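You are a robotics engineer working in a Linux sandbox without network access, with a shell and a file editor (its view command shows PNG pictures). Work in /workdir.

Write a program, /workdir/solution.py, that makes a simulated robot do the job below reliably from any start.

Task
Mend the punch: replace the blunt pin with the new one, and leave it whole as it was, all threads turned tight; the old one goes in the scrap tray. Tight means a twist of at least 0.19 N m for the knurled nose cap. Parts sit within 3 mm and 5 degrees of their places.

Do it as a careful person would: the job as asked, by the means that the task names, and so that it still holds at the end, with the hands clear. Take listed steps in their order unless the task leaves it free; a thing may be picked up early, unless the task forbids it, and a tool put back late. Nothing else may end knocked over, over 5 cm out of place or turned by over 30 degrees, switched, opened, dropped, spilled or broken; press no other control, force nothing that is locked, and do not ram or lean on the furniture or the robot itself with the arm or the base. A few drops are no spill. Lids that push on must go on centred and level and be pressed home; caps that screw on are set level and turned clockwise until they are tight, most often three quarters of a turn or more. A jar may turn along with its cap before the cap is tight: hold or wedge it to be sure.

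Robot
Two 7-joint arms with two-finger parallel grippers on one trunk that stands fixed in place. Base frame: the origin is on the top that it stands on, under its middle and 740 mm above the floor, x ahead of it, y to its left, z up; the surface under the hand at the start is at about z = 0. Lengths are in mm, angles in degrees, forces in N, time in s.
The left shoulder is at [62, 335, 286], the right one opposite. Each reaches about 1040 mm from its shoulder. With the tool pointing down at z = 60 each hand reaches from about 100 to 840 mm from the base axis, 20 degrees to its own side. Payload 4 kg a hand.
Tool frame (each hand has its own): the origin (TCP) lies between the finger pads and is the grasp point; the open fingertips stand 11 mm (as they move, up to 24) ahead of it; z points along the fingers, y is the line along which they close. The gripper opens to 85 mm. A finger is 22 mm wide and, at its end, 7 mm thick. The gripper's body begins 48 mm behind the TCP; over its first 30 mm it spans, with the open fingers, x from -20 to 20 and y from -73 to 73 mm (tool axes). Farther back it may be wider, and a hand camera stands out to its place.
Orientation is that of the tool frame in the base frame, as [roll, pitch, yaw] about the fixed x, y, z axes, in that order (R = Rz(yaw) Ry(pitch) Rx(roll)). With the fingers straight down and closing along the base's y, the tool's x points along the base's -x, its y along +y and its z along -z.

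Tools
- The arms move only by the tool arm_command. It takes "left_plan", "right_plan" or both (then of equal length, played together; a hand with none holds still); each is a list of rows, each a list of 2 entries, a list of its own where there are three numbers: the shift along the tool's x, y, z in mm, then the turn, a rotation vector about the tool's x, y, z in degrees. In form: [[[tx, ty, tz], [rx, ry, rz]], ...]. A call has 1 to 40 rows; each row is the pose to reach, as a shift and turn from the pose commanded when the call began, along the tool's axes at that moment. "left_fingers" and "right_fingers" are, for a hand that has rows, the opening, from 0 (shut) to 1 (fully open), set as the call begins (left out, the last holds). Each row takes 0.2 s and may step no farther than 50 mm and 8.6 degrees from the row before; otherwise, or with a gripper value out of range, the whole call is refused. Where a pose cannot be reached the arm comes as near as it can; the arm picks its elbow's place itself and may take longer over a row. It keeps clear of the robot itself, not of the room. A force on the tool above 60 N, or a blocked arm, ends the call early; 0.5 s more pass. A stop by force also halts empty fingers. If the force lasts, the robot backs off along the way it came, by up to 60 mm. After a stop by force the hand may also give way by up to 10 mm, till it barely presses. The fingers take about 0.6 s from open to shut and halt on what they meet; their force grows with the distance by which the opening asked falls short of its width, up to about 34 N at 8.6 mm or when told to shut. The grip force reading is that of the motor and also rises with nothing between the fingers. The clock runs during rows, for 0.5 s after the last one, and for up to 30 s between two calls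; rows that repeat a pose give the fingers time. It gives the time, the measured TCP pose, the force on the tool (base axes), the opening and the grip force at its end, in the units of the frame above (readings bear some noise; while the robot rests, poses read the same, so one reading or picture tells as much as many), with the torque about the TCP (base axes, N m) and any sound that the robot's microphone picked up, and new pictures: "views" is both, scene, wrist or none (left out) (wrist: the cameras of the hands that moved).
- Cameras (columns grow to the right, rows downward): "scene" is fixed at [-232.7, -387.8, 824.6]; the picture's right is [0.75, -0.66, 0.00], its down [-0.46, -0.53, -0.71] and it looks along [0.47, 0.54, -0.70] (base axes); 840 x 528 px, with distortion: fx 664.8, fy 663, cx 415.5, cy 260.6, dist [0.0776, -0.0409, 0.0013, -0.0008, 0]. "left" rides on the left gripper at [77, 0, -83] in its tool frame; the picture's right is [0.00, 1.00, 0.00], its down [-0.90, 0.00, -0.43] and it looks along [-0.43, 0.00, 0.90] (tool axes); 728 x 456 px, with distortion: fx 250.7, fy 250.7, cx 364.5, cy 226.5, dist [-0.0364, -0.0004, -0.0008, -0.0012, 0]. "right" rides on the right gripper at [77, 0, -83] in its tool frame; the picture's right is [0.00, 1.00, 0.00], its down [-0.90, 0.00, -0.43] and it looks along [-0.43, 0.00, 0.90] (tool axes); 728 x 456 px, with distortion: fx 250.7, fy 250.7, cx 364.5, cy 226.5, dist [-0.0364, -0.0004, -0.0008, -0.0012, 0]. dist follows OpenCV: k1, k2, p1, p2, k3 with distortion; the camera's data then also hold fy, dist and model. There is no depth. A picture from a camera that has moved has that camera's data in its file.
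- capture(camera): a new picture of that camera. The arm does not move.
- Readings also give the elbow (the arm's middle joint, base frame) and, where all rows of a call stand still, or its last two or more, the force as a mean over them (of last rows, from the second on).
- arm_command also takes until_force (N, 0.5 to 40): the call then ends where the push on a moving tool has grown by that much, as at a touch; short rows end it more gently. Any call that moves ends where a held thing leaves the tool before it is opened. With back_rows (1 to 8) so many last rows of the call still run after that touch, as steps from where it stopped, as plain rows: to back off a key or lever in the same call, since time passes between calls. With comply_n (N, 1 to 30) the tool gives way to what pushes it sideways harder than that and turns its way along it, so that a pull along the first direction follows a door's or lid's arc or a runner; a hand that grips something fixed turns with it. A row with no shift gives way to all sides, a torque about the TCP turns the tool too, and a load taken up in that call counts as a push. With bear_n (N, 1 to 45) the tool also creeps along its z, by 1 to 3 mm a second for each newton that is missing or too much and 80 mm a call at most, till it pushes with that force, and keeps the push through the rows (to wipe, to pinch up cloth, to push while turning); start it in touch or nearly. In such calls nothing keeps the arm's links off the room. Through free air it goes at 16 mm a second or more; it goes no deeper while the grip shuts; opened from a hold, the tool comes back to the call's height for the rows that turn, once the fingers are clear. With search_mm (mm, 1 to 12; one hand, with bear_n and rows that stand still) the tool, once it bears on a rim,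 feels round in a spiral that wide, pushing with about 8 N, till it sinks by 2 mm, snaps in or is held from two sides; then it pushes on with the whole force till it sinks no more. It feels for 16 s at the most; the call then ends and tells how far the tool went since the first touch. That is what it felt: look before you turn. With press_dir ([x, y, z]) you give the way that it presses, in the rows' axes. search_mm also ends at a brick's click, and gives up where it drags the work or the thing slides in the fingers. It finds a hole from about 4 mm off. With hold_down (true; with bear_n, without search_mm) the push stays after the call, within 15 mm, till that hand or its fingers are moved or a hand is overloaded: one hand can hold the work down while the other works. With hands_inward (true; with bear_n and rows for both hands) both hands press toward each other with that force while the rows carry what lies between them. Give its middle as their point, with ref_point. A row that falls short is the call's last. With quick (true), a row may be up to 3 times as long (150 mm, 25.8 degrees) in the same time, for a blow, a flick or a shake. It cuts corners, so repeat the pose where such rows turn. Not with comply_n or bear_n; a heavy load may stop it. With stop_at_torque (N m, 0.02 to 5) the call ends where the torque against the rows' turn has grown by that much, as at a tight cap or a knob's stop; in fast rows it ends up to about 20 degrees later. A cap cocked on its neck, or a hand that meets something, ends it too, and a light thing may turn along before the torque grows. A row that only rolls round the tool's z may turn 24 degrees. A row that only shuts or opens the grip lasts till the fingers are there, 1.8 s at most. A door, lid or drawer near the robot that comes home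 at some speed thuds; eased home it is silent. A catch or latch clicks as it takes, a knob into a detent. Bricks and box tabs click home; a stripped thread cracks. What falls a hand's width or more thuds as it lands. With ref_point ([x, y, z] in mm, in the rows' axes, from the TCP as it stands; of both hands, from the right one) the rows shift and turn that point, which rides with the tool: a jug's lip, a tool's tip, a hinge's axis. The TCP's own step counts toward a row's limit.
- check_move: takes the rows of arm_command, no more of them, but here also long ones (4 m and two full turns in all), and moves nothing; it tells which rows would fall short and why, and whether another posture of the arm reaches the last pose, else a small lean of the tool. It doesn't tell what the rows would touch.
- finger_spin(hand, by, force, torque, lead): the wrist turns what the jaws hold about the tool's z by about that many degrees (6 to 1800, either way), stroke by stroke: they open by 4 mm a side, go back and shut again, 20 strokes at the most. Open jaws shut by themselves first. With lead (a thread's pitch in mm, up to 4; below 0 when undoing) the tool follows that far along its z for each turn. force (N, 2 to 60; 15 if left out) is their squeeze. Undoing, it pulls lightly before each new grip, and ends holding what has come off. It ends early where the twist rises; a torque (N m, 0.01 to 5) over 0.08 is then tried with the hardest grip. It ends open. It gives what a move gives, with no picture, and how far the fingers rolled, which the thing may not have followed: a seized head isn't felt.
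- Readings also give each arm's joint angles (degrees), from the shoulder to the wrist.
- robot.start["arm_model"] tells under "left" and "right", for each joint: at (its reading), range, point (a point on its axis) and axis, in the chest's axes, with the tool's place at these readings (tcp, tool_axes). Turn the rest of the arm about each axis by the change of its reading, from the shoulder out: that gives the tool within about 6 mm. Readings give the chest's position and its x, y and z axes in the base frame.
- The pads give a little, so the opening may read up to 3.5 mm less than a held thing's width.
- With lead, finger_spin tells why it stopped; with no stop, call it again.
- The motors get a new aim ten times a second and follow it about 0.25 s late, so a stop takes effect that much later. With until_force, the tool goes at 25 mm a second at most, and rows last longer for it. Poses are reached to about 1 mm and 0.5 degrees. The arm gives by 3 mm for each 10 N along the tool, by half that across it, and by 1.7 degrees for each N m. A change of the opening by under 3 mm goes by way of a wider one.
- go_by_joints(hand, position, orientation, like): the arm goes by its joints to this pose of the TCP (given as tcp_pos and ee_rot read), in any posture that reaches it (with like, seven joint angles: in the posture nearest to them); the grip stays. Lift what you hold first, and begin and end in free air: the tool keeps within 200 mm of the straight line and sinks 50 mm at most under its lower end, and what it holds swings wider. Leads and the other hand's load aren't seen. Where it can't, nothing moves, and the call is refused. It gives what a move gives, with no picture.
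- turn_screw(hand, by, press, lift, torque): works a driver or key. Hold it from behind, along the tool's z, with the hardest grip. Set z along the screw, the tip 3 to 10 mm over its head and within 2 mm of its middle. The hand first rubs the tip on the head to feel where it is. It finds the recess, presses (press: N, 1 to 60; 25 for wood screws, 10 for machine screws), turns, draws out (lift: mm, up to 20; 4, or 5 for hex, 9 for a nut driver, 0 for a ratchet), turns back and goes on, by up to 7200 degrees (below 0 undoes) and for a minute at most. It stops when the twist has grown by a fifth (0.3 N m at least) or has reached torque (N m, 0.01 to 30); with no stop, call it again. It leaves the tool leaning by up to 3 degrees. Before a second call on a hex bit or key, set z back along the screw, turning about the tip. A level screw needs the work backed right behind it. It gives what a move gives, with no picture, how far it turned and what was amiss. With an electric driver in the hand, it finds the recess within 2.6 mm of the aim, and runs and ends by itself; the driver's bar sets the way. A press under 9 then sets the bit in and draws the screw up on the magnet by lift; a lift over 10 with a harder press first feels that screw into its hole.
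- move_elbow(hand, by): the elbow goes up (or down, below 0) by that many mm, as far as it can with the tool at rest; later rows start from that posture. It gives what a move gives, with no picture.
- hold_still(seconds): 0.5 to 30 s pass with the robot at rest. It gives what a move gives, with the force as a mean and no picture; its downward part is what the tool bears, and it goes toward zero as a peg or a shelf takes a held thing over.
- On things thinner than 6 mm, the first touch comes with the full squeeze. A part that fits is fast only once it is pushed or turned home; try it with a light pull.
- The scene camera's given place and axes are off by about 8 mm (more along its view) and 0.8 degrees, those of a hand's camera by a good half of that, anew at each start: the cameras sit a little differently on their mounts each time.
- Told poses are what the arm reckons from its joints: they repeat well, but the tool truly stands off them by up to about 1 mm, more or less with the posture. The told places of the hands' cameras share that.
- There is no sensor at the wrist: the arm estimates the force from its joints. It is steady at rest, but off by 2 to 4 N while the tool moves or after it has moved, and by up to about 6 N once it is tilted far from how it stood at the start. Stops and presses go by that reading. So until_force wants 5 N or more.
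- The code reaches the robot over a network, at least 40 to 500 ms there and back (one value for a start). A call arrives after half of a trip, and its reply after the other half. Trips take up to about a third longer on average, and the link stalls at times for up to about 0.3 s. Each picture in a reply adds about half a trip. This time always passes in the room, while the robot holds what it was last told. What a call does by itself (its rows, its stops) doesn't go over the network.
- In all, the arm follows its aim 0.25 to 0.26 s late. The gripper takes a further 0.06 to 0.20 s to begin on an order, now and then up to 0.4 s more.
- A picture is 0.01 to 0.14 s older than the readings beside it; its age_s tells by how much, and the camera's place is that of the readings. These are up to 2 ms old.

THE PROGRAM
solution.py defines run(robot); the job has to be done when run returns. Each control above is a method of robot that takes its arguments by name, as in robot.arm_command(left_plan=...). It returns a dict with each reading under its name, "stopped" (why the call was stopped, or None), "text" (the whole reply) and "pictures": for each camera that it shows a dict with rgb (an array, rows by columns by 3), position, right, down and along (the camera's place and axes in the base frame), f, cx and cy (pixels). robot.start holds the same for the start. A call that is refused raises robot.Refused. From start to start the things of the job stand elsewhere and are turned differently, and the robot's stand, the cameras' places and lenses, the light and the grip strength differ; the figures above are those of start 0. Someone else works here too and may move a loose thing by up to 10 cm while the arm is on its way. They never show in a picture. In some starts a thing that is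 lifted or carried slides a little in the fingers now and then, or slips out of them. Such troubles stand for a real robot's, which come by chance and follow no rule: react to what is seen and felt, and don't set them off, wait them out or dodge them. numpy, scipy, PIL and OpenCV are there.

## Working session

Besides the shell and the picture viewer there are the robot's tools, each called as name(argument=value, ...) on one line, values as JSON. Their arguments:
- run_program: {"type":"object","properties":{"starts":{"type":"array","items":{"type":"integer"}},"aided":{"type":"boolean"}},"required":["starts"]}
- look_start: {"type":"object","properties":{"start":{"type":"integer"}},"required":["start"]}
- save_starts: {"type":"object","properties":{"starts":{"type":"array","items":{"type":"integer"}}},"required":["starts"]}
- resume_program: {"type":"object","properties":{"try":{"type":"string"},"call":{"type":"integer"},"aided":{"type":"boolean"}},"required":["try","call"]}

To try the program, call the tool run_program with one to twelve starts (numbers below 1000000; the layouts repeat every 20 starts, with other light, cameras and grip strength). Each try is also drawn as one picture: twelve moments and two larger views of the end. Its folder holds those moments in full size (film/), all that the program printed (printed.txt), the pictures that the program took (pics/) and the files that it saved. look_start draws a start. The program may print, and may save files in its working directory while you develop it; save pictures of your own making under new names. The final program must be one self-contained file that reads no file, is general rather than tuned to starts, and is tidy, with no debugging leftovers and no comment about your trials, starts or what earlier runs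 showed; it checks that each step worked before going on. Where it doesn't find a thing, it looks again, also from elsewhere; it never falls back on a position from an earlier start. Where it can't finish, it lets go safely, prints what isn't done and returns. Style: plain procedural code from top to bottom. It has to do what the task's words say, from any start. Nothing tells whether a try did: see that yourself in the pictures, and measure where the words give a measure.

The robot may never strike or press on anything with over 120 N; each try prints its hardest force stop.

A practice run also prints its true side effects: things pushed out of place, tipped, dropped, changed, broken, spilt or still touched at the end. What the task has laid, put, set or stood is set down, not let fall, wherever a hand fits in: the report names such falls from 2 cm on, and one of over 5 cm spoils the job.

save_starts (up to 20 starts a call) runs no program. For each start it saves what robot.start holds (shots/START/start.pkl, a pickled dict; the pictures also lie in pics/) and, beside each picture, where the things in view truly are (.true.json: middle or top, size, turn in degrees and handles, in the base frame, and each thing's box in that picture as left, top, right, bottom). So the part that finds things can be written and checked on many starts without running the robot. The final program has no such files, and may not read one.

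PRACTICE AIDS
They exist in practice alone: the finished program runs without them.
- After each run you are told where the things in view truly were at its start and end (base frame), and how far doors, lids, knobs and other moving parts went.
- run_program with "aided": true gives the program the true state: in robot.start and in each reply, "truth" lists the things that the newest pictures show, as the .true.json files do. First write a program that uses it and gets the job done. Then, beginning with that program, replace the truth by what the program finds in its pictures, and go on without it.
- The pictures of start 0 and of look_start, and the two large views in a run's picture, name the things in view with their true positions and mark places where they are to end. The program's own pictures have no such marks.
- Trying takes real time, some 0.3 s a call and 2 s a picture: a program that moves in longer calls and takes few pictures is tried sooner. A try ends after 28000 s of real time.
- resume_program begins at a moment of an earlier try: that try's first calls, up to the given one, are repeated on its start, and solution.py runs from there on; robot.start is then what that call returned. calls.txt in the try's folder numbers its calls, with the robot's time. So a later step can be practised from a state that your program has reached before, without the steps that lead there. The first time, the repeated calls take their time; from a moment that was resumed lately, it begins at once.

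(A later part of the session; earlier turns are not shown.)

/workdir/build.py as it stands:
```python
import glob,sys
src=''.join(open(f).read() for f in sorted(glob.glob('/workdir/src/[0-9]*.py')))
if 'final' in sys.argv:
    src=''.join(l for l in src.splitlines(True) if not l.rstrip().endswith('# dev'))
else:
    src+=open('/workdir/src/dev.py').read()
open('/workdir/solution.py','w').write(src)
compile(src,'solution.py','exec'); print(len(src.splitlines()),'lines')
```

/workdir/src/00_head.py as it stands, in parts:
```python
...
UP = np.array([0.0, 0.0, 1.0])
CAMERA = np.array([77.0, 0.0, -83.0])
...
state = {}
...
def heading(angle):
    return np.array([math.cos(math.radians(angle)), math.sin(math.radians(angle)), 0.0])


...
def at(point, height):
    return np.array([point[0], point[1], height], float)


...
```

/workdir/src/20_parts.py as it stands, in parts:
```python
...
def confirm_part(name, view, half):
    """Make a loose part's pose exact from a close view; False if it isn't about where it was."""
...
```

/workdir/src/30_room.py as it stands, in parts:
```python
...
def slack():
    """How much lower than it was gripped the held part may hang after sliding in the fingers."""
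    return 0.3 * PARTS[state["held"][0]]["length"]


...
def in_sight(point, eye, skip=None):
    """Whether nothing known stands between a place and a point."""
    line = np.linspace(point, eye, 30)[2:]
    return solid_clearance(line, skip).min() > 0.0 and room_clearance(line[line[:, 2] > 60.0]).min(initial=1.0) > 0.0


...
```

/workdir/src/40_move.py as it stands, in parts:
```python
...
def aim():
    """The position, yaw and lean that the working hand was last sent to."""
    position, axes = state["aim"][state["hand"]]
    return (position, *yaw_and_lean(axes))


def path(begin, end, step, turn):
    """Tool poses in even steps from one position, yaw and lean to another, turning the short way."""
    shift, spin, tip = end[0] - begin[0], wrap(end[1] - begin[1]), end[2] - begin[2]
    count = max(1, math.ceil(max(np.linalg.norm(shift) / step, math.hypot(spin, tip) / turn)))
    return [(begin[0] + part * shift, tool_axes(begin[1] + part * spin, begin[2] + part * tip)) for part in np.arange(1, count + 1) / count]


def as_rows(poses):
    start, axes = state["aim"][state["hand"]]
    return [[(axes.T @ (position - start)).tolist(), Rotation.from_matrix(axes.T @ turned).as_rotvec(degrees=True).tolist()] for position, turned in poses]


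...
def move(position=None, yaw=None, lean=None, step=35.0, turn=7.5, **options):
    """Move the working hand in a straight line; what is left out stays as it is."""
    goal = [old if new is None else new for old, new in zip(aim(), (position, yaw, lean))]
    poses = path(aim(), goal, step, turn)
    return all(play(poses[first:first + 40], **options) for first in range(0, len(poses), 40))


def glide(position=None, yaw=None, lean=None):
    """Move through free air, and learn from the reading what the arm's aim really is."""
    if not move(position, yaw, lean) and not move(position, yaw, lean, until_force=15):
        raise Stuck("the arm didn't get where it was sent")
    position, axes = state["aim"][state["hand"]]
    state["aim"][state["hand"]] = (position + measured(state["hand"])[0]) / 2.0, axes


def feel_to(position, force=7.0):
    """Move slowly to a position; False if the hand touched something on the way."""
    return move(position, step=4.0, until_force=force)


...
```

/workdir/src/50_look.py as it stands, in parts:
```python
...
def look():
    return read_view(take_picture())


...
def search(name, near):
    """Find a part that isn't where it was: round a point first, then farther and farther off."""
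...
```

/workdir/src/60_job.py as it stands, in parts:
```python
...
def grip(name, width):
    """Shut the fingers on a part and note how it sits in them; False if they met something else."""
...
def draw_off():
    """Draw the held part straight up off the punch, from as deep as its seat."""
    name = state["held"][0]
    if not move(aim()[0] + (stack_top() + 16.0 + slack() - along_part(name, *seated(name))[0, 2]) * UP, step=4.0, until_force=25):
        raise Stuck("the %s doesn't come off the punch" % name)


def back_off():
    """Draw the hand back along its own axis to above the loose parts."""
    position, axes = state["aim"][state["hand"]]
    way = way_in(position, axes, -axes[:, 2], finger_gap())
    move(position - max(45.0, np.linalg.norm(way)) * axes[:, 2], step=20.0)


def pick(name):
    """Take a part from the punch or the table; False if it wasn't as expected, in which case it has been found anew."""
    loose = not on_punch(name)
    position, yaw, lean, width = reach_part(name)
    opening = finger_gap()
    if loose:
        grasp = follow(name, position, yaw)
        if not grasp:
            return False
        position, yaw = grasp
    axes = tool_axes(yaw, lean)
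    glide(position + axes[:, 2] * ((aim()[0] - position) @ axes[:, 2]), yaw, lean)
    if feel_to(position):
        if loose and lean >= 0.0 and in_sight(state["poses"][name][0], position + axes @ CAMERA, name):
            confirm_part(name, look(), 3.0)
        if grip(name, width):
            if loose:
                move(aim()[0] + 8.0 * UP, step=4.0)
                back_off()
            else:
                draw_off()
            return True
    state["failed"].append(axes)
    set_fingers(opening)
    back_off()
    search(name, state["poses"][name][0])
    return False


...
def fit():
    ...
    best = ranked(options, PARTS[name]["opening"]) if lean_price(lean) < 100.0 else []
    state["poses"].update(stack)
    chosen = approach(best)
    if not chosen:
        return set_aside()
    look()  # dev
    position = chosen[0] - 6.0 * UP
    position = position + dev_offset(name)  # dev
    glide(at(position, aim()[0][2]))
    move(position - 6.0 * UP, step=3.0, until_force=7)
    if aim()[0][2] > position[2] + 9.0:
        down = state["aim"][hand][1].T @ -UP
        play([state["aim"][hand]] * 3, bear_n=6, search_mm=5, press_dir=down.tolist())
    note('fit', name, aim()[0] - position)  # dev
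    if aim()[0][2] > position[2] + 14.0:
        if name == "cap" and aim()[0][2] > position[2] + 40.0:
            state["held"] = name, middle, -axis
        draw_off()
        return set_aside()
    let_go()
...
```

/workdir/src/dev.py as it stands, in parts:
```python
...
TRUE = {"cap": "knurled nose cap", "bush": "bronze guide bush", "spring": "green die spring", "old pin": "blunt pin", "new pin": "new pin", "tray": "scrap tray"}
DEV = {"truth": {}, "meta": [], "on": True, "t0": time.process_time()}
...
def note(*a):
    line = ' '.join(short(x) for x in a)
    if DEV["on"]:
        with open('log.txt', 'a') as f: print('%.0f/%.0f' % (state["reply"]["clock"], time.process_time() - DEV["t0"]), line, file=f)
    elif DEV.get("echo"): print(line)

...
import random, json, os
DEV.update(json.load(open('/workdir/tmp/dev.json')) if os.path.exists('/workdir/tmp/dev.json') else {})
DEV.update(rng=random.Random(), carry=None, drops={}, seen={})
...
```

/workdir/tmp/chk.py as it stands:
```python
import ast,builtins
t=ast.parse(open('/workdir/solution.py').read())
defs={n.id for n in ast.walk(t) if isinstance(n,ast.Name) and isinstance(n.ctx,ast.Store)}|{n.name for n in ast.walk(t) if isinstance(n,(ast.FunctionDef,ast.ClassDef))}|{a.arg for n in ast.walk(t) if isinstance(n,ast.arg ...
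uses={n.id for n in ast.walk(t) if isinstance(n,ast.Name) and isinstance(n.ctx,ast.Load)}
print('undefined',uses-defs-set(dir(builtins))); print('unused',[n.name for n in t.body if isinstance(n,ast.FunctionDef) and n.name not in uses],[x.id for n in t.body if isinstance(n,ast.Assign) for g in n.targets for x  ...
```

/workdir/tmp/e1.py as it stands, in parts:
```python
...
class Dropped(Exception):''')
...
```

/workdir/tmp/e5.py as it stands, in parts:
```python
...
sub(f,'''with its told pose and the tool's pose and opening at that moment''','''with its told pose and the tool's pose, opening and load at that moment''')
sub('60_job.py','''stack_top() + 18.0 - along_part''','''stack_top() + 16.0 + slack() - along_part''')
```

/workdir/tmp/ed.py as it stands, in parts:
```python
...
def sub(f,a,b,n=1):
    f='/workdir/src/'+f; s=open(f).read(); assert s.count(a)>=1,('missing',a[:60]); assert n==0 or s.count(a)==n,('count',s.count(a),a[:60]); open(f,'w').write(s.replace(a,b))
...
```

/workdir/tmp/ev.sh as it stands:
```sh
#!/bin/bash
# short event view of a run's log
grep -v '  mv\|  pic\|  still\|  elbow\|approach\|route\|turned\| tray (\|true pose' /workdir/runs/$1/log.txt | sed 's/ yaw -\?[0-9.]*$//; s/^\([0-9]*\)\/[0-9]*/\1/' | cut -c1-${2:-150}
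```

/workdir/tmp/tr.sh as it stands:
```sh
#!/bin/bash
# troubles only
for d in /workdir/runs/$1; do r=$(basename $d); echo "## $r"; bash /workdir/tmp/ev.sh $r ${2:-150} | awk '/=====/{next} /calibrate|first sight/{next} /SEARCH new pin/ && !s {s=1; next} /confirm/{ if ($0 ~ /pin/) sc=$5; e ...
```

```bash
cd /workdir; bash tmp/tr.sh '026_*'
```

```text
## 026_start74
392 fit cap [0.28 -0.18 3.9]
500 tight 0.03 0.51 0.13
## 026_start75
410 fit cap [0.99 -0.12 3.9]
504 tight -0.36 0.24 -0.18
## 026_start76
435 fit cap [0.68 -0.13 4.4]
533 tight -0.01 0.45 -0.06
## 026_start77
489 tight -0.04 0.53 0.02
## 026_start78
512 tight 0.02 0.53 -0.06
## 026_start80
433 confirm cap -0.14 [320.3 56.3 29.0] [0.00 0.00 1.00] shift [-9.9 1.50 0.00] TRUE [354.0, 152.0, 29.0] tilt 0
452 SEARCH cap [330.2 54.8 0.00] (36 37 38) ((354.0 152.0 29.0) 0 90.0)
452 sighting cap (1.16 [354.4 150.4 29.0] [0.00 0.00 1.00]) TRUE [354.0, 152.0, 29.0] tilt 0
488   closer cap (1.25 [354.5 151.0 29.0] [0.00 0.00 1.00]) TRUE [354.0, 152.0, 29.0] tilt 0
642 tight -0.10 -0.14 -0.18
651 tight -0.07 0.44 -0.11
## 026_start81
348 confirm spring -0.11 [326.5 99.5 11.0] [0.00 0.00 1.00] shift [-0.75 -2.25 0.00] TRUE [367.0, 196.0, 11.0] tilt 0
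371 SEARCH spring [327.3 101.7 0.00] (30 31 32) ((367.0 196.0 11.0) 0 -136.0)
371 sighting spring (1.21 [366.9 193.8 11.0] [0.00 0.00 1.00]) TRUE [367.0, 196.0, 11.0] tilt 0
397   closer spring (1.24 [366.8 194.5 11.0] [0.00 0.00 1.00]) TRUE [367.0, 196.0, 11.0] tilt 0
601 tight 0.12 0.68 0.12
## 026_start82
96 SEARCH new pin [255.3 208.4 0.00] (16 17 18) ((256.0 208.0 40.0) 0 126.0)
96 sighting new pin (0.85 [255.3 208.5 40.0] [0.00 0.00 1.00]) TRUE [256.0, 208.0, 40.0] tilt 0
328 on punch new pin 0.33 0.00 TRUE [203.0, -20.0, 97.0] tilt 0
351 SEARCH new pin [202.8 -20.1 0.00] (31 32 33) ((203.0 -20.0 97.0) 0 126.0)
438 fit cap [0.67 -0.32 5.2]
542 tight -0.05 0.37 0.20
550 tight -0.05 0.52 0.02
```

```bash
cd /workdir; for s in 74 75 80 82; do echo "## $s"; awk '/tighten the cap/{f=1} f' runs/026_start$s/log.txt | grep -v "pic" | tail -22 | sed 's/ j \[[^]]*\]//' | cut -c1-260; done; head -c 1500 runs/026_start74/calls.txt
```

```text
## 74
464/14   mv r [201.9 30.7 108.3] [-41 0] e [1.72 -1.23 0.45] F [3.8 -4.9 2.10] Tz 0.13 g 36.7 {'stop_at_torque': 0.3, 'right_fingers': 0.0} 
464/14 turned 7 True 1.33 0.13
468/14   mv r [201.9 30.7 108.7] [119 0] e [0.12 0.77 -0.08] F [0.50 -0.60 1.30] Tz 0.06 g 52.4 {'right_fingers': 0.611764705882353} 
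476/14   mv r [201.9 30.7 107.7] [-41 0] e [2.22 -1.73 0.12] F [4.9 -3.2 2.30] Tz 0.10 g 36.7 {'stop_at_torque': 0.3, 'right_fingers': 0.0} 
476/14 turned 8 True 0.67 0.10
480/14   mv r [201.9 30.7 108.0] [119 0] e [0.22 0.87 0.19] F [0.30 -1.80 1.60] Tz 0.05 g 52.4 {'right_fingers': 0.611764705882353} 
488/14   mv r [201.9 30.7 107.0] [-34 0] e [2.22 -1.43 0.39] F [-0.60 -1.10 2.00] Tz -0.21 g 35.5 {'stop_at_torque': 0.3, 'right_fingers': 0.0} (stopped in row 30 (right hand): the torque grew by the amount asked; the commanded pose is now the measured one)
488/14 turned 9 False 0.00 -0.21
491/14   mv r [204.1 29.3 108.0] [120 0] e [-0.40 -0.30 -0.11] F [0.10 -1.00 3.7] Tz 0.04 g 52.4 {'right_fingers': 0.611764705882353} 
492/14   mv r [201.9 30.7 108.0] [119 0] e [-0.18 -0.13 0.09] F [-0.50 -1.70 3.0] Tz 0.00 g 52.4  
494/14   mv r [201.8 30.7 108.1] [120 0] e [0.51 0.14 0.04] F [2.00 0.30 3.7] Tz 0.03 g 36.0 {'right_fingers': 0.0} 
494/14   mv r [201.8 30.7 108.1] [118 0] e [0.61 0.14 0.04] F [1.80 0.10 2.50] Tz 0.13 g 36.0  
495/14   mv r [201.8 30.7 108.1] [117 0] e [0.61 0.04 0.04] F [3.1 2.60 3.4] Tz 0.28 g 35.5  
496/14   mv r [201.8 30.7 108.1] [116 0] e [0.61 0.14 0.04] F [0.80 0.50 3.1] Tz 0.27 g 35.5  
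497/14   mv r [201.8 30.7 108.1] [114 0] e [0.61 0.14 0.04] F [3.0 1.30 2.30] Tz 0.42 g 35.5  
498/14   mv r [201.8 30.7 108.1] [113 0] e [0.61 0.24 0.04] F [2.20 1.60 2.40] Tz 0.36 g 35.5  
498/14   mv r [201.8 30.7 108.1] [111 0] e [0.61 0.24 0.04] F [2.70 1.30 2.90] Tz 0.51 g 35.5  
500/14   mv r [201.8 30.7 108.1] [110 0] e [0.11 -0.36 0.04] F [0.70 -1.30 2.40] Tz 0.13 g 52.4 {'right_fingers': 0.611764705882353} 
500/14 tight 0.03 0.51 0.13
501/14   mv r [201.8 30.7 153.1] [111 0] e [0.51 0.04 0.64] F [-0.50 -1.30 -0.20] Tz -0.04 g 52.4  
501/14 down [0.82 0.59] TRUE [203.0, 30.0, 94.0] tilt 0 yaw 97.0
503/14   mv r [201.8 30.7 260.0] [111 0] e [0.41 -0.56 0.70] F [-0.80 0.50 2.70] Tz 0.02 g 52.4  
## 75
468/15   mv r [253.7 -20.0 110.0] [109 0] e [0.14 0.26 0.09] F [0.90 -1.20 1.10] Tz -0.16 g 52.1 {'right_fingers': 0.611764705882353} 
472/15   mv r [253.7 -20.0 109.0] [-51 0] e [-0.06 0.86 -0.11] F [0.30 -1.00 0.70] Tz -0.16 g 36.0 {'stop_at_torque': 0.3, 'right_fingers': 0.0} 
472/15 turned 6 True 2.00 -0.16
475/15   mv r [253.7 -20.0 109.3] [109 0] e [0.54 -0.24 -0.25] F [0.70 -1.40 0.60] Tz -0.22 g 52.5 {'right_fingers': 0.611764705882353} 
479/15   mv r [253.7 -20.0 108.3] [-51 0] e [-0.06 0.86 -0.35] F [-1.50 -1.10 0.90] Tz -0.17 g 36.8 {'stop_at_torque': 0.3, 'right_fingers': 0.0} 
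479/15 turned 7 True 1.33 -0.17
482/15   mv r [253.7 -20.0 108.7] [109 0] e [0.84 -0.24 -0.58] F [0.60 -1.70 1.40] Tz -0.16 g 52.5 {'right_fingers': 0.611764705882353} 
490/15   mv r [253.7 -20.0 107.7] [-50 0] e [-0.56 1.36 0.42] F [-1.50 1.40 3.5] Tz 0.16 g 36.8 {'stop_at_torque': 0.3, 'right_fingers': 0.0} 
490/15 turned 8 True 0.67 0.16
494/15   mv r [253.7 -20.0 108.0] [109 0] e [0.14 -0.04 -0.01] F [0.60 -1.30 2.00] Tz -0.21 g 52.1 {'right_fingers': 0.611764705882353} 
496/15   mv r [253.7 -20.0 107.0] [104 0] e [0.04 -0.04 0.89] F [0.40 -2.00 2.40] Tz -0.24 g 35.7 {'stop_at_torque': 0.3, 'right_fingers': 0.0} (stopped in row 6 (right hand): the torque grew by the amount asked; the commanded pose is now the measured one)
496/15 turned 9 False 0.00 -0.24
498/15   mv r [253.7 -20.0 108.0] [109 0] e [-0.20 0.00 -0.31] F [0.20 -2.00 1.90] Tz -0.28 g 52.5 {'right_fingers': 0.611764705882353} 
500/15   mv r [253.7 -20.0 108.0] [109 0] e [0.00 0.00 -0.31] F [-0.20 -1.80 2.30] Tz -0.36 g 36.4 {'right_fingers': 0.0} 
500/15   mv r [253.7 -20.0 108.0] [108 0] e [0.00 0.10 -0.31] F [0.20 -1.30 2.70] Tz -0.07 g 36.0  
501/15   mv r [253.7 -20.0 108.0] [106 0] e [0.00 0.10 -0.31] F [0.50 -1.60 2.30] Tz -0.13 g 36.0  
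502/15   mv r [253.7 -20.0 108.0] [105 0] e [-0.10 0.30 -0.31] F [0.70 -1.70 2.30] Tz 0.24 g 35.7  
504/15   mv r [253.7 -20.0 108.0] [105 0] e [0.00 0.30 -0.21] F [0.30 -1.70 2.00] Tz -0.18 g 52.5 {'right_fingers': 0.611764705882353} 
504/15 tight -0.36 0.24 -0.18
505/15   mv r [253.6 -19.9 153.0] [105 0] e [-0.49 -0.13 0.19] F [0.90 -1.10 0.00] Tz -0.21 g 52.5  
505/15 down [0.83 0.62] TRUE [253.0, -20.0, 94.0] tilt 0 yaw 60.0
506/15   mv r [253.6 -19.9 260.0] [105 0] e [-0.59 -0.13 0.50] F [0.80 -1.20 1.00] Tz -0.32 g 52.5  
## 80
630/16   mv l [203.4 80.0 108.0] [13 0] e [-0.40 0.00 0.19] F [-0.90 -0.30 -0.30] Tz 0.26 g 36.8  
631/16   mv l [203.4 80.0 108.0] [11 0] e [-0.20 0.00 0.19] F [-1.00 -0.50 0.30] Tz 0.17 g 36.8  
632/16   mv l [203.4 80.0 108.0] [10 0] e [-0.10 0.10 0.19] F [-0.60 -0.50 1.50] Tz 0.13 g 36.8  
633/16   mv l [203.4 80.0 108.0] [8 0] e [-0.20 0.00 0.19] F [-0.90 -0.80 1.00] Tz 0.13 g 36.8  
634/16   mv l [203.4 80.0 108.0] [6 0] e [-0.20 0.00 0.19] F [0.10 -1.00 0.30] Tz 0.10 g 36.8  
635/16   mv l [203.4 80.0 108.0] [5 0] e [-0.20 0.00 0.19] F [0.20 -1.60 -0.10] Tz 0.04 g 36.3  
636/16   mv l [203.4 80.0 108.0] [3 0] e [-0.10 0.00 0.09] F [-0.30 0.00 0.20] Tz -0.02 g 36.3  
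638/16   mv l [203.4 80.0 108.0] [2 0] e [0.00 0.00 0.09] F [-0.50 0.30 0.50] Tz -0.30 g 36.3  
639/16   mv l [203.4 80.0 108.0] [0 0] e [0.00 0.00 0.09] F [-0.20 -0.30 0.80] Tz -0.15 g 35.9  
640/16   mv l [203.4 80.0 108.0] [-2 0] e [0.00 -0.10 0.09] F [0.20 -0.40 -0.20] Tz -0.14 g 35.9  
642/16   mv l [203.4 80.0 108.0] [-2 0] e [0.00 0.00 0.09] F [0.50 -0.30 -0.40] Tz -0.18 g 52.5 {'left_fingers': 0.611764705882353} 
642/16 tight -0.10 -0.14 -0.18
644/16   mv l [203.4 80.0 107.0] [-3 0] e [-0.10 0.00 0.99] F [-0.50 0.30 1.30] Tz -0.14 g 35.7 {'stop_at_torque': 0.3, 'left_fingers': 0.0} (stopped in row 5 (left hand): the torque grew by the amount asked; the commanded pose is now the measured one)
644/16 turned 10 False 0.00 -0.14
646/16   mv l [203.3 80.0 108.0] [19 0] e [0.20 0.40 0.19] F [-1.30 -0.10 -1.10] Tz -0.11 g 52.5 {'left_fingers': 0.611764705882353} 
648/16   mv l [203.3 80.0 108.0] [19 0] e [0.10 0.40 0.29] F [-0.80 -0.50 -0.70] Tz -0.07 g 36.8 {'left_fingers': 0.0} 
649/16   mv l [203.3 80.0 108.0] [19 0] e [0.10 0.50 0.29] F [-1.60 -0.80 -0.20] Tz 0.44 g 36.8  
651/16   mv l [203.3 80.0 108.0] [17 0] e [-0.40 -0.20 0.19] F [0.40 -0.30 -0.60] Tz -0.11 g 52.1 {'left_fingers': 0.611764705882353} 
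651/16 tight -0.07 0.44 -0.11
652/16   mv l [203.3 79.9 153.0] [17 0] e [-0.50 0.38 0.09] F [0.30 -0.70 -0.80] Tz -0.22 g 52.1  
652/16 down [0.95 0.73] TRUE [203.0, 80.0, 94.0] tilt 0 yaw 73.0
655/16   mv l [203.3 79.9 260.0] [17 0] e [0.30 0.68 -0.20] F [0.20 0.40 1.20] Tz -0.25 g 52.1  
## 82
529/17 turned 9 False 0.00 -0.21
533/17   mv l [203.4 -19.8 108.0] [12 0] e [0.30 -0.50 0.09] F [0.80 -0.20 -1.50] Tz -0.04 g 52.1 {'left_fingers': 0.611764705882353} 
534/17   mv l [203.4 -19.8 108.0] [12 0] e [0.90 0.30 0.09] F [-0.90 -1.70 -0.20] Tz -0.05 g 36.7 {'left_fingers': 0.0} 
535/17   mv l [203.4 -19.8 108.0] [11 0] e [1.20 0.30 0.09] F [0.00 -1.40 -2.90] Tz 0.21 g 36.7  
536/17   mv l [203.4 -19.8 108.0] [10 0] e [0.70 0.20 0.09] F [2.50 -3.8 -3.5] Tz 0.15 g 36.4  
537/17   mv l [203.4 -19.8 108.0] [8 0] e [0.20 0.10 0.09] F [-0.40 -2.80 -4.6] Tz 0.14 g 36.4  
538/17   mv l [203.4 -19.8 108.0] [7 0] e [0.00 0.10 0.09] F [-0.70 -0.80 -2.40] Tz 0.05 g 36.4  
538/17   mv l [203.4 -19.8 108.0] [5 0] e [0.10 0.10 0.09] F [1.30 -1.20 -2.30] Tz 0.08 g 36.1  
539/17   mv l [203.4 -19.8 108.0] [3 0] e [0.10 0.10 0.19] F [1.70 -1.60 -1.90] Tz 0.12 g 36.1  
540/17   mv l [203.4 -19.8 108.0] [2 0] e [0.00 0.10 0.19] F [-0.70 -1.20 -1.70] Tz 0.37 g 35.6  
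542/17   mv l [203.4 -19.8 108.0] [2 0] e [0.00 0.10 0.19] F [0.30 -0.60 -1.90] Tz 0.20 g 52.4 {'left_fingers': 0.611764705882353} 
542/17 tight -0.05 0.37 0.20
544/17   mv l [203.4 -19.8 107.0] [-11 0] e [0.40 0.00 0.99] F [1.40 -2.50 -0.50] Tz -0.17 g 35.6 {'stop_at_torque': 0.3, 'left_fingers': 0.0} (stopped in row 6 (left hand): the torque grew by the amount asked; the commanded pose is now the measured one)
544/17 turned 10 False 0.00 -0.17
546/17   mv l [203.8 -19.8 108.0] [12 0] e [-0.60 0.40 0.39] F [-1.50 -1.00 -0.90] Tz -0.05 g 52.4 {'left_fingers': 0.611764705882353} 
547/17   mv l [203.8 -19.8 108.0] [12 0] e [-0.40 0.10 0.39] F [-2.00 -0.80 0.10] Tz -0.05 g 36.7 {'left_fingers': 0.0} 
548/17   mv l [203.8 -19.8 108.0] [11 0] e [-0.30 0.20 0.39] F [-2.00 -0.40 -0.50] Tz 0.52 g 36.7  
550/17   mv l [203.8 -19.8 108.0] [10 0] e [-0.30 0.10 0.39] F [-0.10 1.90 -1.20] Tz 0.02 g 52.1 {'left_fingers': 0.611764705882353} 
550/17 tight -0.05 0.52 0.02
551/17   mv l [203.6 -19.8 153.0] [10 0] e [-0.43 0.25 0.29] F [-1.00 0.70 -2.60] Tz -0.14 g 52.1  
551/17 down [0.85 0.64] TRUE [203.0, -20.0, 94.0] tilt 0 yaw 35.0
552/17   mv l [203.6 -19.8 260.0] [10 0] e [0.17 -0.15 0.00] F [0.90 -0.70 -2.50] Tz -0.17 g 52.1  
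1 1.2 s arm_command
2 2.1 s arm_command
3 3.3 s arm_command
4 4.3 s arm_command
5 12.6 s go_by_joints
6 20.9 s go_by_joints
7 21.7 s arm_command
8 21.8 s capture
9 24.5 s arm_command
10 24.6 s capture
11 26.1 s arm_command
12 26.2 s capture
13 28.8 s arm_command
14 28.8 s capture
15 31.0 s arm_command
16 31.1 s capture
17 33.5 s arm_command
18 34.3 s arm_command
19 34.4 s capture
20 36.6 s arm_command
21 36.7 s capture
22 38.1 s arm_command
23 38.2 s capture
24 40.0 s arm_command
25 40.0 s capture
26 42.2 s arm_command
27 42.2 s capture
28 44.7 s arm_command
29 48.0 s arm_command
30 50.1 s arm_command
31 50.6 s check_move
32 54.3 s arm_command
33 57.3 s arm_command
34 57.4 s capture
35 57.5 s check_move
36 58.5 s arm_command
37 58.5 s capture
38 58.7 s check_move
39 60.6 s arm_command
40 62.6 s arm_command
41 62.7 s capture
42 62.8 s check_move
43 63.8 s arm_command
44 63.9 s capture
45 64.0 s check_move
46 66.0 s arm_command
47 67.9 s arm_command
48 68.0 s capture
49 68.1 s check_move
50 69.9 s arm_command
51 69.9 s capture
52 75.0 s check_move
53 76.1 s arm_command
54 77.7 s arm_command
55 78.5 s arm_command
56 82.0 s arm_command
57 86.6 s arm_command
58 90.3 s arm_command
59 93.7 s arm_command
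60 97.2 s arm_command
61 100.8 s arm_command
62 104.8 s arm_command
63 108.4 s arm_command
64 112.8 s arm_command
65 116.4 s arm_command
66 121.2 s arm_command
67 124.6 s arm_command
68 129.1 s arm_command
69 132.6 s arm_command
70 136.5 s arm_command
71 140.1 s arm_command
72 143.9 
```

```bash
cd /workdir; grep -l "crack" runs/*/log.txt; grep -oh "heard: [a-z ]*" runs/02[4-6]*/log.txt | sort | uniq -c; tail -8 runs/026_start74/calls.txt; cp solution.py tmp/sol_dev.py; cat > solution.py <<'EOF'
import numpy as np
def run(robot):
    h='right'; z=[[0,0,0],[0,0,0]]
    def go(a=0.0,n=1,**k):
        r=robot.arm_command(**{h+'_plan':[[[0,0,0],[0,0,a]]]*n},**k)
        print(a,k,'yaw %.2f'%r[h+'_ee_rot'][2],'Tz',r[h+'_wrist_torque'][2],'gap',r[h+'_finger_gap'],r['stopped'],[l for l in r['text'].split('\n') if 'heard' in l]); return r
    go(0,3); go(0,3,right_fingers=0.0)
    for block in range(3):
        for i in range(10): go(1.5)
        go(0,3,right_fingers=0.61); go(0,3,right_fingers=0.0)
    go(0,3,right_fingers=0.61)
    print('undo'); go(0,3,right_fingers=0.0)
    for i in range(24): go(-1.5)
    go(0,3,right_fingers=0.61)
EOF
```

```text
      2 heard: thud
      1 heard: thud stopped in row 
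270 496.0 s arm_command
271 496.7 s arm_command
272 497.6 s arm_command
273 498.4 s arm_command
274 500.0 s arm_command
275 501.1 s arm_command
276 501.2 s capture
277 502.7 s arm_command
```

resume_program(try="026_start74", call=274)

```text
start 74: the program ran to its end; ended at 558 s after 65 calls; force stops 0; side effects: none; picture: runs/027_start74/film.png
truly, at the start (base frame, mm): new pin middle [115.0, 26.0, 40.0], turned -36.0 degrees; knurled nose cap middle [203.0, 30.0, 94.0], turned -90.0 degrees; blunt pin middle [203.0, 30.0, 97.0], turned -90.0 degrees; scrap tray top [228.0, -210.0, 4.0], turned -90.0 degrees; marking punch leaflet middle [576.0, 49.0, 133.0], turned -79.0 degrees; scrap tray middle [228.0, -210.0, 14.0], turned -90.0 degrees
truly, at the end (base frame, mm): new pin middle [203.0, 30.0, 97.0], turned -35.0 degrees; knurled nose cap middle [203.0, 30.0, 94.0], turned 133.0 degrees; blunt pin middle [225.0, -202.0, 13.0], turned -6.0 degrees; scrap tray top [228.0, -210.0, 4.0], turned -90.0 degrees; scrap tray middle [228.0, -210.0, 14.0], turned -90.0 degrees; marking punch leaflet middle [576.0, 49.0, 133.0], turned -79.0 degrees
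.7 None []
1.5 {} yaw 96.50 Tz 0.44 gap 36.7 None []
0 {'right_fingers': 0.61} yaw 95.60 Tz 0.01 gap 52.4 None []
0 {'right_fingers': 0.0} yaw 95.60 Tz 0.08 gap 36.7 None []
1.5 {} yaw 94.60 Tz 0.34 gap 36.7 None []
1.5 {} yaw 93.10 Tz 0.36 gap 36.7 None []
1.5 {} yaw 91.60 Tz 0.27 gap 36.7 None []
1.5 {} yaw 90.00 Tz 0.33 gap 36.7 None []
1.5 {} yaw 88.40 Tz 0.21 gap 36.4 None []
1.5 {} yaw 86.90 Tz 0.26 gap 36.4 None []
1.5 {} yaw 85.50 Tz 0.16 gap 36.4 None []
1.5 {} yaw 83.80 Tz 0.16 gap 36.0 None []
1.5 {} yaw 82.30 Tz 0.19 gap 35.5 None []
1.5 {} yaw 81.50 Tz 0.48 gap 35.5 None []
0 {'right_fingers': 0.61} yaw 81.60 Tz 0.02 gap 52.4 None []
0 {'right_fingers': 0.0} yaw 81.60 Tz -0.04 gap 35.5 None []
1.5 {} yaw 80.10 Tz 0.68 gap 36.0 None []
1.5 {} yaw 78.90 Tz 0.67 gap 36.0 None []
1.5 {} yaw 77.30 Tz 0.62 gap 36.4 None []
1.5 {} yaw 75.70 Tz 0.66 gap 36.4 None []
1.5 {} yaw 74.10 Tz 0.57 gap 36.7 None []
1.5 {} yaw 72.50 Tz 0.52 gap 36.7 None []
1.5 {} yaw 70.80 Tz 0.39 gap 36.7 None []
1.5 {} yaw 69.40 Tz 0.5 gap 36.7 None []
1.5 {} yaw 67.90 Tz 0.54 gap 36.7 None []
1.5 {} yaw 66.10 Tz 0.53 gap 36.7 None []
0 {'right_fingers': 0.61} yaw 65.60 Tz 0.08 gap 52.4 None []
0 {'right_fingers': 0.0} yaw 65.60 Tz 0.03 gap 36.7 None []
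0 {'right_fingers': 0.61} yaw 65.60 Tz 0.14 gap 52.4 None []
undo
0 {'right_fingers': 0.0} yaw 65.50 Tz 0.11 gap 36.7 None []
-1.5 {} yaw 66.40 Tz -0.25 gap 36.7 None []
-1.5 {} yaw 67.70 Tz -0.27 gap 36.7 None []
-1.5 {} yaw 69.30 Tz -0.33 gap 36.7 None []
-1.5 {} yaw 71.00 Tz -0.35 gap 36.7 None []
-1.5 {} yaw 72.40 Tz -0.42 gap 36.7 None []
-1.5 {} yaw 74.20 Tz -0.29 gap 36.7 None []
-1.5 {} yaw 75.60 Tz -0.28 gap 36.7 None []
-1.5 {} yaw 77.00 Tz -0.17 gap 36.7 None []
-1.5 {} yaw 78.60 Tz -0.2 gap 36.7 None []
-1.5 {} yaw 80.00 Tz -0.21 gap 36.7 None []
-1.5 {} yaw 81.60 Tz -0.19 gap 36.7 None []
-1.5 {} yaw 83.40 Tz -0.06 gap 36.7 None []
-1.5 {} yaw 84.80 Tz -0.14 gap 36.7 None []
-1.5 {} yaw 86.20 Tz -0.07 gap 36.7 None []
-1.5 {} yaw 87.80 Tz -0.04 gap 36.7 None []
-1.5 {} yaw 89.30 Tz -0.11 gap 36.7 None []
-1.5 {} yaw 90.90 Tz -0.01 gap 36.7 None []
-1.5 {} yaw 92.30 Tz -0.13 gap 36.7 None []
-1.5 {} yaw 93.90 Tz -0.02 gap 36.7 None []
-1.5 {} yaw 95.40 Tz -0.06 gap 36.7 None []
-1.5 {} yaw 97.30 Tz 0.01 gap 36.7 None []
-1.5 {} yaw 98.50 Tz -0.02 gap 36.7 None []
-1.5 {} yaw 100.00 Tz -0.02 gap 36.7 None []
-1.5 {} yaw 101.30 Tz -0.16 gap 36.7 None []
0 {'right_fingers': 0.61} yaw 101.80 Tz 0.01 gap 52.4 None []
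```

```bash
cd /workdir; python build.py; for r in 025_start69 025_start70 026_start74 026_start75 026_start76 026_start82; do echo "## $r"; grep -B5 -A4 "[0-9] fit cap" runs/$r/log.txt | sed 's/ j \[[^]]*\]//' | grep "pic\|until_force\|fit cap\|on punch" | cut -c1-170; done
```

```text
1592 lines
## 025_start69
396/13   pic 38 cap believed [252.6 -20.6 199.0] TRUE [253.0, -22.0, 200.0] tilt 0 yaw 60.0
405/13   mv r [254.2 -23.4 108.3] [120 0] e [1.04 0.19 9.9] F [-0.50 0.30 -0.60] Tz -0.07 g 36.7 {'until_force': 7} (stopped in row 35 (right hand): the force on the tool
406/13 fit cap [1.04 0.19 3.9]
409/13   pic 39
409/13 on punch cap 0.91 1.00 TRUE [253.0, -20.0, 100.0] tilt 0 yaw 61.0
## 025_start70
372/12   pic 38 cap believed [153.3 -71.1 199.1] TRUE [156.0, -69.0, 199.0] tilt 0 yaw 66.0
381/12   mv l [155.2 -70.1 108.3] [-150 -1] e [0.38 0.18 10.4] F [0.50 0.40 -1.00] Tz -0.12 g 36.9 {'until_force': 7} (stopped in row 35 (left hand): the force on the too
382/12 fit cap [0.38 0.18 4.4]
384/12   pic 39
384/12 on punch cap 1.00 5.0 TRUE [157.0, -69.0, 104.0] tilt 0 yaw 66.0
## 026_start74
382/14   pic 38 cap believed [201.7 31.0 198.9] TRUE [200.0, 33.0, 199.0] tilt 0 yaw -100.0
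391/14   mv r [200.1 32.5 108.3] [-45 0] e [0.28 -0.18 9.9] F [0.20 -1.60 0.80] Tz 0.13 g 36.7 {'until_force': 7} (stopped in row 34 (right hand): the force on the tool c
392/14 fit cap [0.28 -0.18 3.9]
394/14   pic 39
394/14 on punch cap 0.82 5.0 TRUE [200.0, 32.0, 104.0] tilt 1 yaw -100.0
## 026_start75
401/15   pic 38 cap believed [253.4 -20.0 198.5] TRUE [251.0, -18.0, 198.0] tilt 0 yaw 61.0
409/15   mv r [253.2 -19.2 107.8] [-60 0] e [0.99 -0.12 9.9] F [1.80 -2.30 0.10] Tz -0.27 g 36.8 {'until_force': 7} (stopped in row 34 (right hand): the force on the tool
410/15 fit cap [0.99 -0.12 3.9]
413/15   pic 39
413/15 on punch cap 0.88 -0.50 TRUE [253.0, -20.0, 100.0] tilt 0 yaw 61.0
## 026_start76
424/14   pic 38 cap believed [202.6 80.0 199.7] TRUE [204.0, 83.0, 200.0] tilt 0 yaw 90.0
434/14   mv l [203.2 82.8 107.7] [-105 0] e [0.68 -0.13 10.4] F [-0.10 0.50 -1.30] Tz 0.00 g 35.6 {'until_force': 7} (stopped in row 35 (left hand): the force on the tool
435/14 fit cap [0.68 -0.13 4.4]
438/14   pic 39
438/14 on punch cap 0.85 5.0 TRUE [205.0, 83.0, 104.0] tilt 1 yaw 90.0
## 026_start82
428/16   pic 44 cap believed [203.0 -20.0 199.0] TRUE [205.0, -17.0, 198.0] tilt 0 yaw -164.0
436/16   mv l [204.3 -18.6 107.6] [-135 0] e [0.67 -0.32 11.2] F [0.10 -0.30 -4.2] Tz 0.04 g 36.7 {'until_force': 7} (stopped in row 35 (left hand): the force on the tool
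438/16 fit cap [0.67 -0.32 5.2]
440/16   pic 45
440/17 on punch cap 0.93 5.0 TRUE [206.0, -18.0, 104.0] tilt 1 yaw -164.0
```

```bash
cd /workdir; cat > tmp/t17.py <<'EOF'
import glob,re,numpy as np,collections
R=collections.defaultdict(list)
for f in sorted(glob.glob('/workdir/runs/02[3-6]*/log.txt')):
    L=open(f).read().split('\n'); yaw=lean=z=None
    for l in L:
        m=re.search(r'mv \w \[\S+ \S+ (\S+)\] \[(-?\d+) (-?\d+)\]',l)
        if m: z,yaw,lean=map(float,m.groups())
        m=re.search(r'confirm (.*?) (\S+) \[(\S+) (\S+) (\S+)\] \[(\S+) (\S+) (\S+)\].*TRUE \[(\S+), (\S+), (\S+)\] tilt (\d+)',l)
        if m and float(m[2])>0.5:
            e=np.array([float(m[3])-float(m[9]),float(m[4])-float(m[10])]); h=np.array([np.cos(np.radians(yaw)),np.sin(np.radians(yaw))])
            R[(m[1],'stand' if abs(float(m[8]))>.9 else 'lie','near' if z<80 else 'far')].append((e@h,e@[-h[1],h[0]]))
for k in sorted(R):
    a=np.array(R[k]); print(k,len(a),'along %.2f +- %.2f  across %.2f +- %.2f'%(a[:,0].mean(),a[:,0].std(),a[:,1].mean(),a[:,1].std()),'max %.1f'%np.abs(a[:,0]).max())
EOF
python tmp/t17.py
```

```text
('bush', 'lie', 'far') 2 along -0.52 +- 0.00  across -0.25 +- 0.12 max 0.5
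('bush', 'lie', 'near') 1 along -0.14 +- 0.00  across -0.69 +- 0.00 max 0.1
('bush', 'stand', 'far') 56 along 0.50 +- 0.90  across -0.12 +- 0.77 max 2.3
('bush', 'stand', 'near') 28 along 0.80 +- 0.78  across -0.39 +- 0.72 max 2.7
('cap', 'lie', 'far') 19 along 0.23 +- 0.96  across -0.28 +- 0.74 max 2.2
('cap', 'lie', 'near') 7 along 0.05 +- 2.13  across -0.70 +- 0.72 max 4.7
('cap', 'stand', 'far') 60 along 0.89 +- 0.87  across -0.24 +- 0.91 max 3.2
('cap', 'stand', 'near') 31 along 1.59 +- 1.01  across -0.43 +- 0.98 max 3.3
('new pin', 'lie', 'far') 8 along 1.58 +- 1.12  across -0.65 +- 1.30 max 3.2
('new pin', 'lie', 'near') 1 along 0.36 +- 0.00  across -0.22 +- 0.00 max 0.4
('new pin', 'stand', 'far') 30 along 0.40 +- 1.00  across -0.27 +- 0.80 max 2.4
('new pin', 'stand', 'near') 22 along 0.61 +- 1.46  across -0.32 +- 0.65 max 3.4
('old pin', 'lie', 'far') 3 along 0.51 +- 0.46  across -0.17 +- 0.43 max 1.1
('old pin', 'lie', 'near') 2 along 0.60 +- 0.43  across -0.90 +- 0.19 max 1.0
('spring', 'lie', 'far') 1 along -0.24 +- 0.00  across -0.79 +- 0.00 max 0.2
('spring', 'lie', 'near') 1 along -0.66 +- 0.00  across -1.35 +- 0.00 max 0.7
('spring', 'stand', 'far') 55 along 0.95 +- 1.06  across -0.16 +- 0.85 max 3.1
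('spring', 'stand', 'near') 29 along 1.48 +- 1.22  across -0.44 +- 0.80 max 4.1
```

```bash
cd /workdir; cat > tmp/e6.py <<'EOF'
import sys; sys.path.insert(0,'/workdir/tmp')
from ed import sub, func
sub('60_job.py','''    if feel_to(position):
        if loose and lean >= 0.0 and in_sight(state["poses"][name][0], position + axes @ CAMERA, name):
            confirm_part(name, look(), 3.0)
        if grip(name, width):
            if loose:
                move(aim()[0] + 8.0 * UP, step=4.0)
                back_off()
            else:
                draw_off()
            return True
''','''    if feel_to(position) and grip(name, width):
        if loose:
            move(aim()[0] + 8.0 * UP, step=4.0)
            back_off()
        else:
            draw_off()
        return True
''')
sub('60_job.py','''    if aim()[0][2] > position[2] + 9.0:
        down''','''    if aim()[0][2] > position[2] + 2.5:
        down''')
sub('60_job.py','''    glide(at(position, aim()[0][2]))
    move(position - 6.0''','''    dev_perch(position)  # dev
    glide(at(position, aim()[0][2]))
    move(position - 6.0''')
open('/workdir/src/dev.py','a').write('''

def dev_perch(position):
    """Let the part fall just over the stack, a little off its axis."""
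    name = state["held"][0]
    if DEV["rng"].random() < DEV.get("perch", 0) and not DEV["seen"].get(name):
        DEV["seen"][name] = 1
        o = heading(DEV["rng"].uniform(0, 360)) * DEV["rng"].uniform(2, {"new pin": 5, "cap": 12}.get(name, 7))
        glide(at(position + o, aim()[0][2] - slack() - 10))
        state["reply"] = state["robot"].arm_command(**{state["hand"] + "_plan": as_rows([state["aim"][state["hand"]]] * 3), state["hand"] + "_fingers": (state["width"] + 14) / 85})
        note('INJECTED perch', name, o)
        raise Dropped()


def dev_slide(options):
    """Loosen the grip for a moment."""
''')
EOF
python tmp/e6.py; sed -i '/^def dev_slide/,$d' src/dev.py; python build.py; python tmp/chk.py; echo '{"perch": 0.8, "skip tighten": true, "go on": true}' > tmp/dev.json
```

```text
1604 lines
undefined set()
unused ['run'] []
```

run_program(starts=[83,84,85,86,87,88], aided=true)

```text
start 83: the program ran to its end; ended at 1501 s after 922 calls; force stops 0; side effects: none; picture: runs/028_start83/film.png
truly, at the start (base frame, mm): new pin middle [265.0, -2.0, 40.0], turned 70.0 degrees; knurled nose cap middle [253.0, -70.0, 94.0], turned -90.0 degrees; blunt pin middle [253.0, -70.0, 97.0], turned -90.0 degrees; scrap tray top [278.0, -310.0, 4.0], turned -90.0 degrees; marking punch leaflet middle [558.0, -35.0, 133.0], turned -97.0 degrees; scrap tray middle [278.0, -310.0, 14.0], turned -90.0 degrees
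truly, at the end (base frame, mm): new pin middle [230.0, 57.0, 9.0], turned 139.0 degrees; green die spring middle [400.0, -137.0, 10.0], turned 149.0 degrees; bronze guide bush middle [227.0, -232.0, 13.0], turned -13.0 degrees; knurled nose cap middle [-40.0, -60.0, 18.0], turned -107.0 degrees; blunt pin middle [280.0, -308.0, 13.0], turned 3.0 degrees; scrap tray top [278.0, -310.0, 4.0], turned -90.0 degrees; scrap tray middle [278.0, -310.0, 14.0], turned -90.0 degrees; marking punch leaflet middle [558.0, -35.0, 133.0], turned -97.0 degrees
The punch is mended and the old pin is in the scrap tray.

start 84: the program ran to its end; ended at 579 s after 337 calls; force stops 0; side effects: none; picture: runs/028_start84/film.png
truly, at the start (base frame, mm): new pin middle [150.0, 95.0, 40.0], turned 11.0 degrees; knurled nose cap middle [203.0, 130.0, 94.0], turned -90.0 degrees; blunt pin middle [203.0, 130.0, 97.0], turned -90.0 degrees; scrap tray top [228.0, -110.0, 4.0], turned -90.0 degrees; marking punch leaflet middle [581.0, 144.0, 133.0], turned -94.0 degrees; scrap tray middle [228.0, -110.0, 14.0], turned -90.0 degrees
truly, at the end (base frame, mm): new pin middle [203.0, 130.0, 97.0], turned 7.0 degrees; knurled nose cap middle [203.0, 130.0, 100.0], turned 99.0 degrees; blunt pin middle [227.0, -116.0, 13.0], turned -11.0 degrees; scrap tray top [228.0, -110.0, 4.0], turned -90.0 degrees; scrap tray middle [228.0, -110.0, 14.0], turned -90.0 degrees; marking punch leaflet middle [581.0, 144.0, 133.0], turned -94.0 degrees
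The punch is mended and the old pin is in the scrap tray.

start 85: the program ran to its end; ended at 578 s after 318 calls; force stops 0; side effects: none; picture: runs/028_start85/film.png
truly, at the start (base frame, mm): new pin middle [94.0, 125.0, 40.0], turned 45.0 degrees; knurled nose cap middle [203.0, 130.0, 94.0], turned -90.0 degrees; blunt pin middle [203.0, 130.0, 97.0], turned -90.0 degrees; scrap tray top [228.0, -110.0, 4.0], turned -90.0 degrees; marking punch leaflet middle [570.0, 29.0, 133.0], turned -85.0 degrees; scrap tray middle [228.0, -110.0, 14.0], turned -90.0 degrees
truly, at the end (base frame, mm): new pin middle [203.0, 130.0, 97.0], turned -116.0 degrees; knurled nose cap middle [203.0, 130.0, 100.0], turned 90.0 degrees; blunt pin middle [224.0, -112.0, 13.0], turned -13.0 degrees; scrap tray top [228.0, -110.0, 4.0], turned -90.0 degrees; scrap tray middle [228.0, -110.0, 14.0], turned -90.0 degrees; marking punch leaflet middle [570.0, 29.0, 133.0], turned -85.0 degrees
The punch is mended and the old pin is in the scrap tray.

start 86: the program ran to its end; ended at 1562 s after 1074 calls; force stops 0; side effects: none; picture: runs/028_start86/film.png
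truly, at the start (base frame, mm): new pin middle [155.0, 12.0, 40.0], turned -156.0 degrees; knurled nose cap middle [203.0, 80.0, 94.0], turned -90.0 degrees; blunt pin middle [203.0, 80.0, 97.0], turned -90.0 degrees; scrap tray top [228.0, -160.0, 4.0], turned -90.0 degrees; marking punch leaflet middle [557.0, -52.0, 133.0], turned -70.0 degrees; scrap tray middle [228.0, -160.0, 14.0], turned -90.0 degrees
truly, at the end (base frame, mm): green die spring middle [631.0, 282.0, 10.0], turned 34.0 degrees; knurled nose cap middle [199.0, 79.0, 111.0], turned -1.0 degrees; blunt pin middle [228.0, -157.0, 13.0], turned -179.0 degrees; scrap tray top [228.0, -160.0, 4.0], turned -90.0 degrees; marking punch leaflet middle [557.0, -52.0, 133.0], turned -70.0 degrees; scrap tray middle [228.0, -160.0, 14.0], turned -90.0 degrees
The punch is mended and the old pin is in the scrap tray.

start 87: the program ran to its end; ended at 984 s after 570 calls; force stops 0; side effects: none; picture: runs/028_start87/film.png
truly, at the start (base frame, mm): new pin middle [286.0, 201.0, 40.0], turned -88.0 degrees; knurled nose cap middle [203.0, 130.0, 94.0], turned -90.0 degrees; blunt pin middle [203.0, 130.0, 97.0], turned -90.0 degrees; scrap tray top [228.0, -110.0, 4.0], turned -90.0 degrees; marking punch leaflet middle [555.0, 198.0, 133.0], turned -107.0 degrees; scrap tray middle [228.0, -110.0, 14.0], turned -90.0 degrees
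truly, at the end (base frame, mm): new pin middle [188.0, 54.0, 16.0], turned 130.0 degrees; green die spring middle [184.0, 46.0, 13.0], turned -7.0 degrees; knurled nose cap middle [203.0, 130.0, 100.0], turned 93.0 degrees; blunt pin middle [218.0, -111.0, 13.0], turned -14.0 degrees; scrap tray top [228.0, -110.0, 4.0], turned -90.0 degrees; scrap tray middle [228.0, -110.0, 14.0], turned -90.0 degrees; marking punch leaflet middle [555.0, 198.0, 133.0], turned -107.0 degrees
The punch is mended and the old pin is in the scrap tray.

start 88: the program ran to its end; ended at 430 s after 265 calls; force stops 0; side effects: none; picture: runs/028_start88/film.png
truly, at the start (base frame, mm): new pin middle [220.0, 51.0, 40.0], turned 156.0 degrees; knurled nose cap middle [153.0, -70.0, 94.0], turned -90.0 degrees; blunt pin middle [153.0, -70.0, 97.0], turned -90.0 degrees; scrap tray top [178.0, -310.0, 4.0], turned -90.0 degrees; marking punch leaflet middle [488.0, 10.0, 133.0], turned -104.0 degrees
truly, at the end (base frame, mm): new pin middle [153.0, -70.0, 97.0], turned 159.0 degrees; knurled nose cap middle [153.0, -70.0, 100.0], turned 106.0 degrees; blunt pin middle [179.0, -309.0, 13.0], turned 170.0 degrees; scrap tray top [178.0, -310.0, 4.0], turned -90.0 degrees; scrap tray middle [178.0, -310.0, 14.0], turned -90.0 degrees; marking punch leaflet middle [488.0, 10.0, 133.0], turned -104.0 degrees
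The punch is mended and the old pin is in the scrap tray.
```

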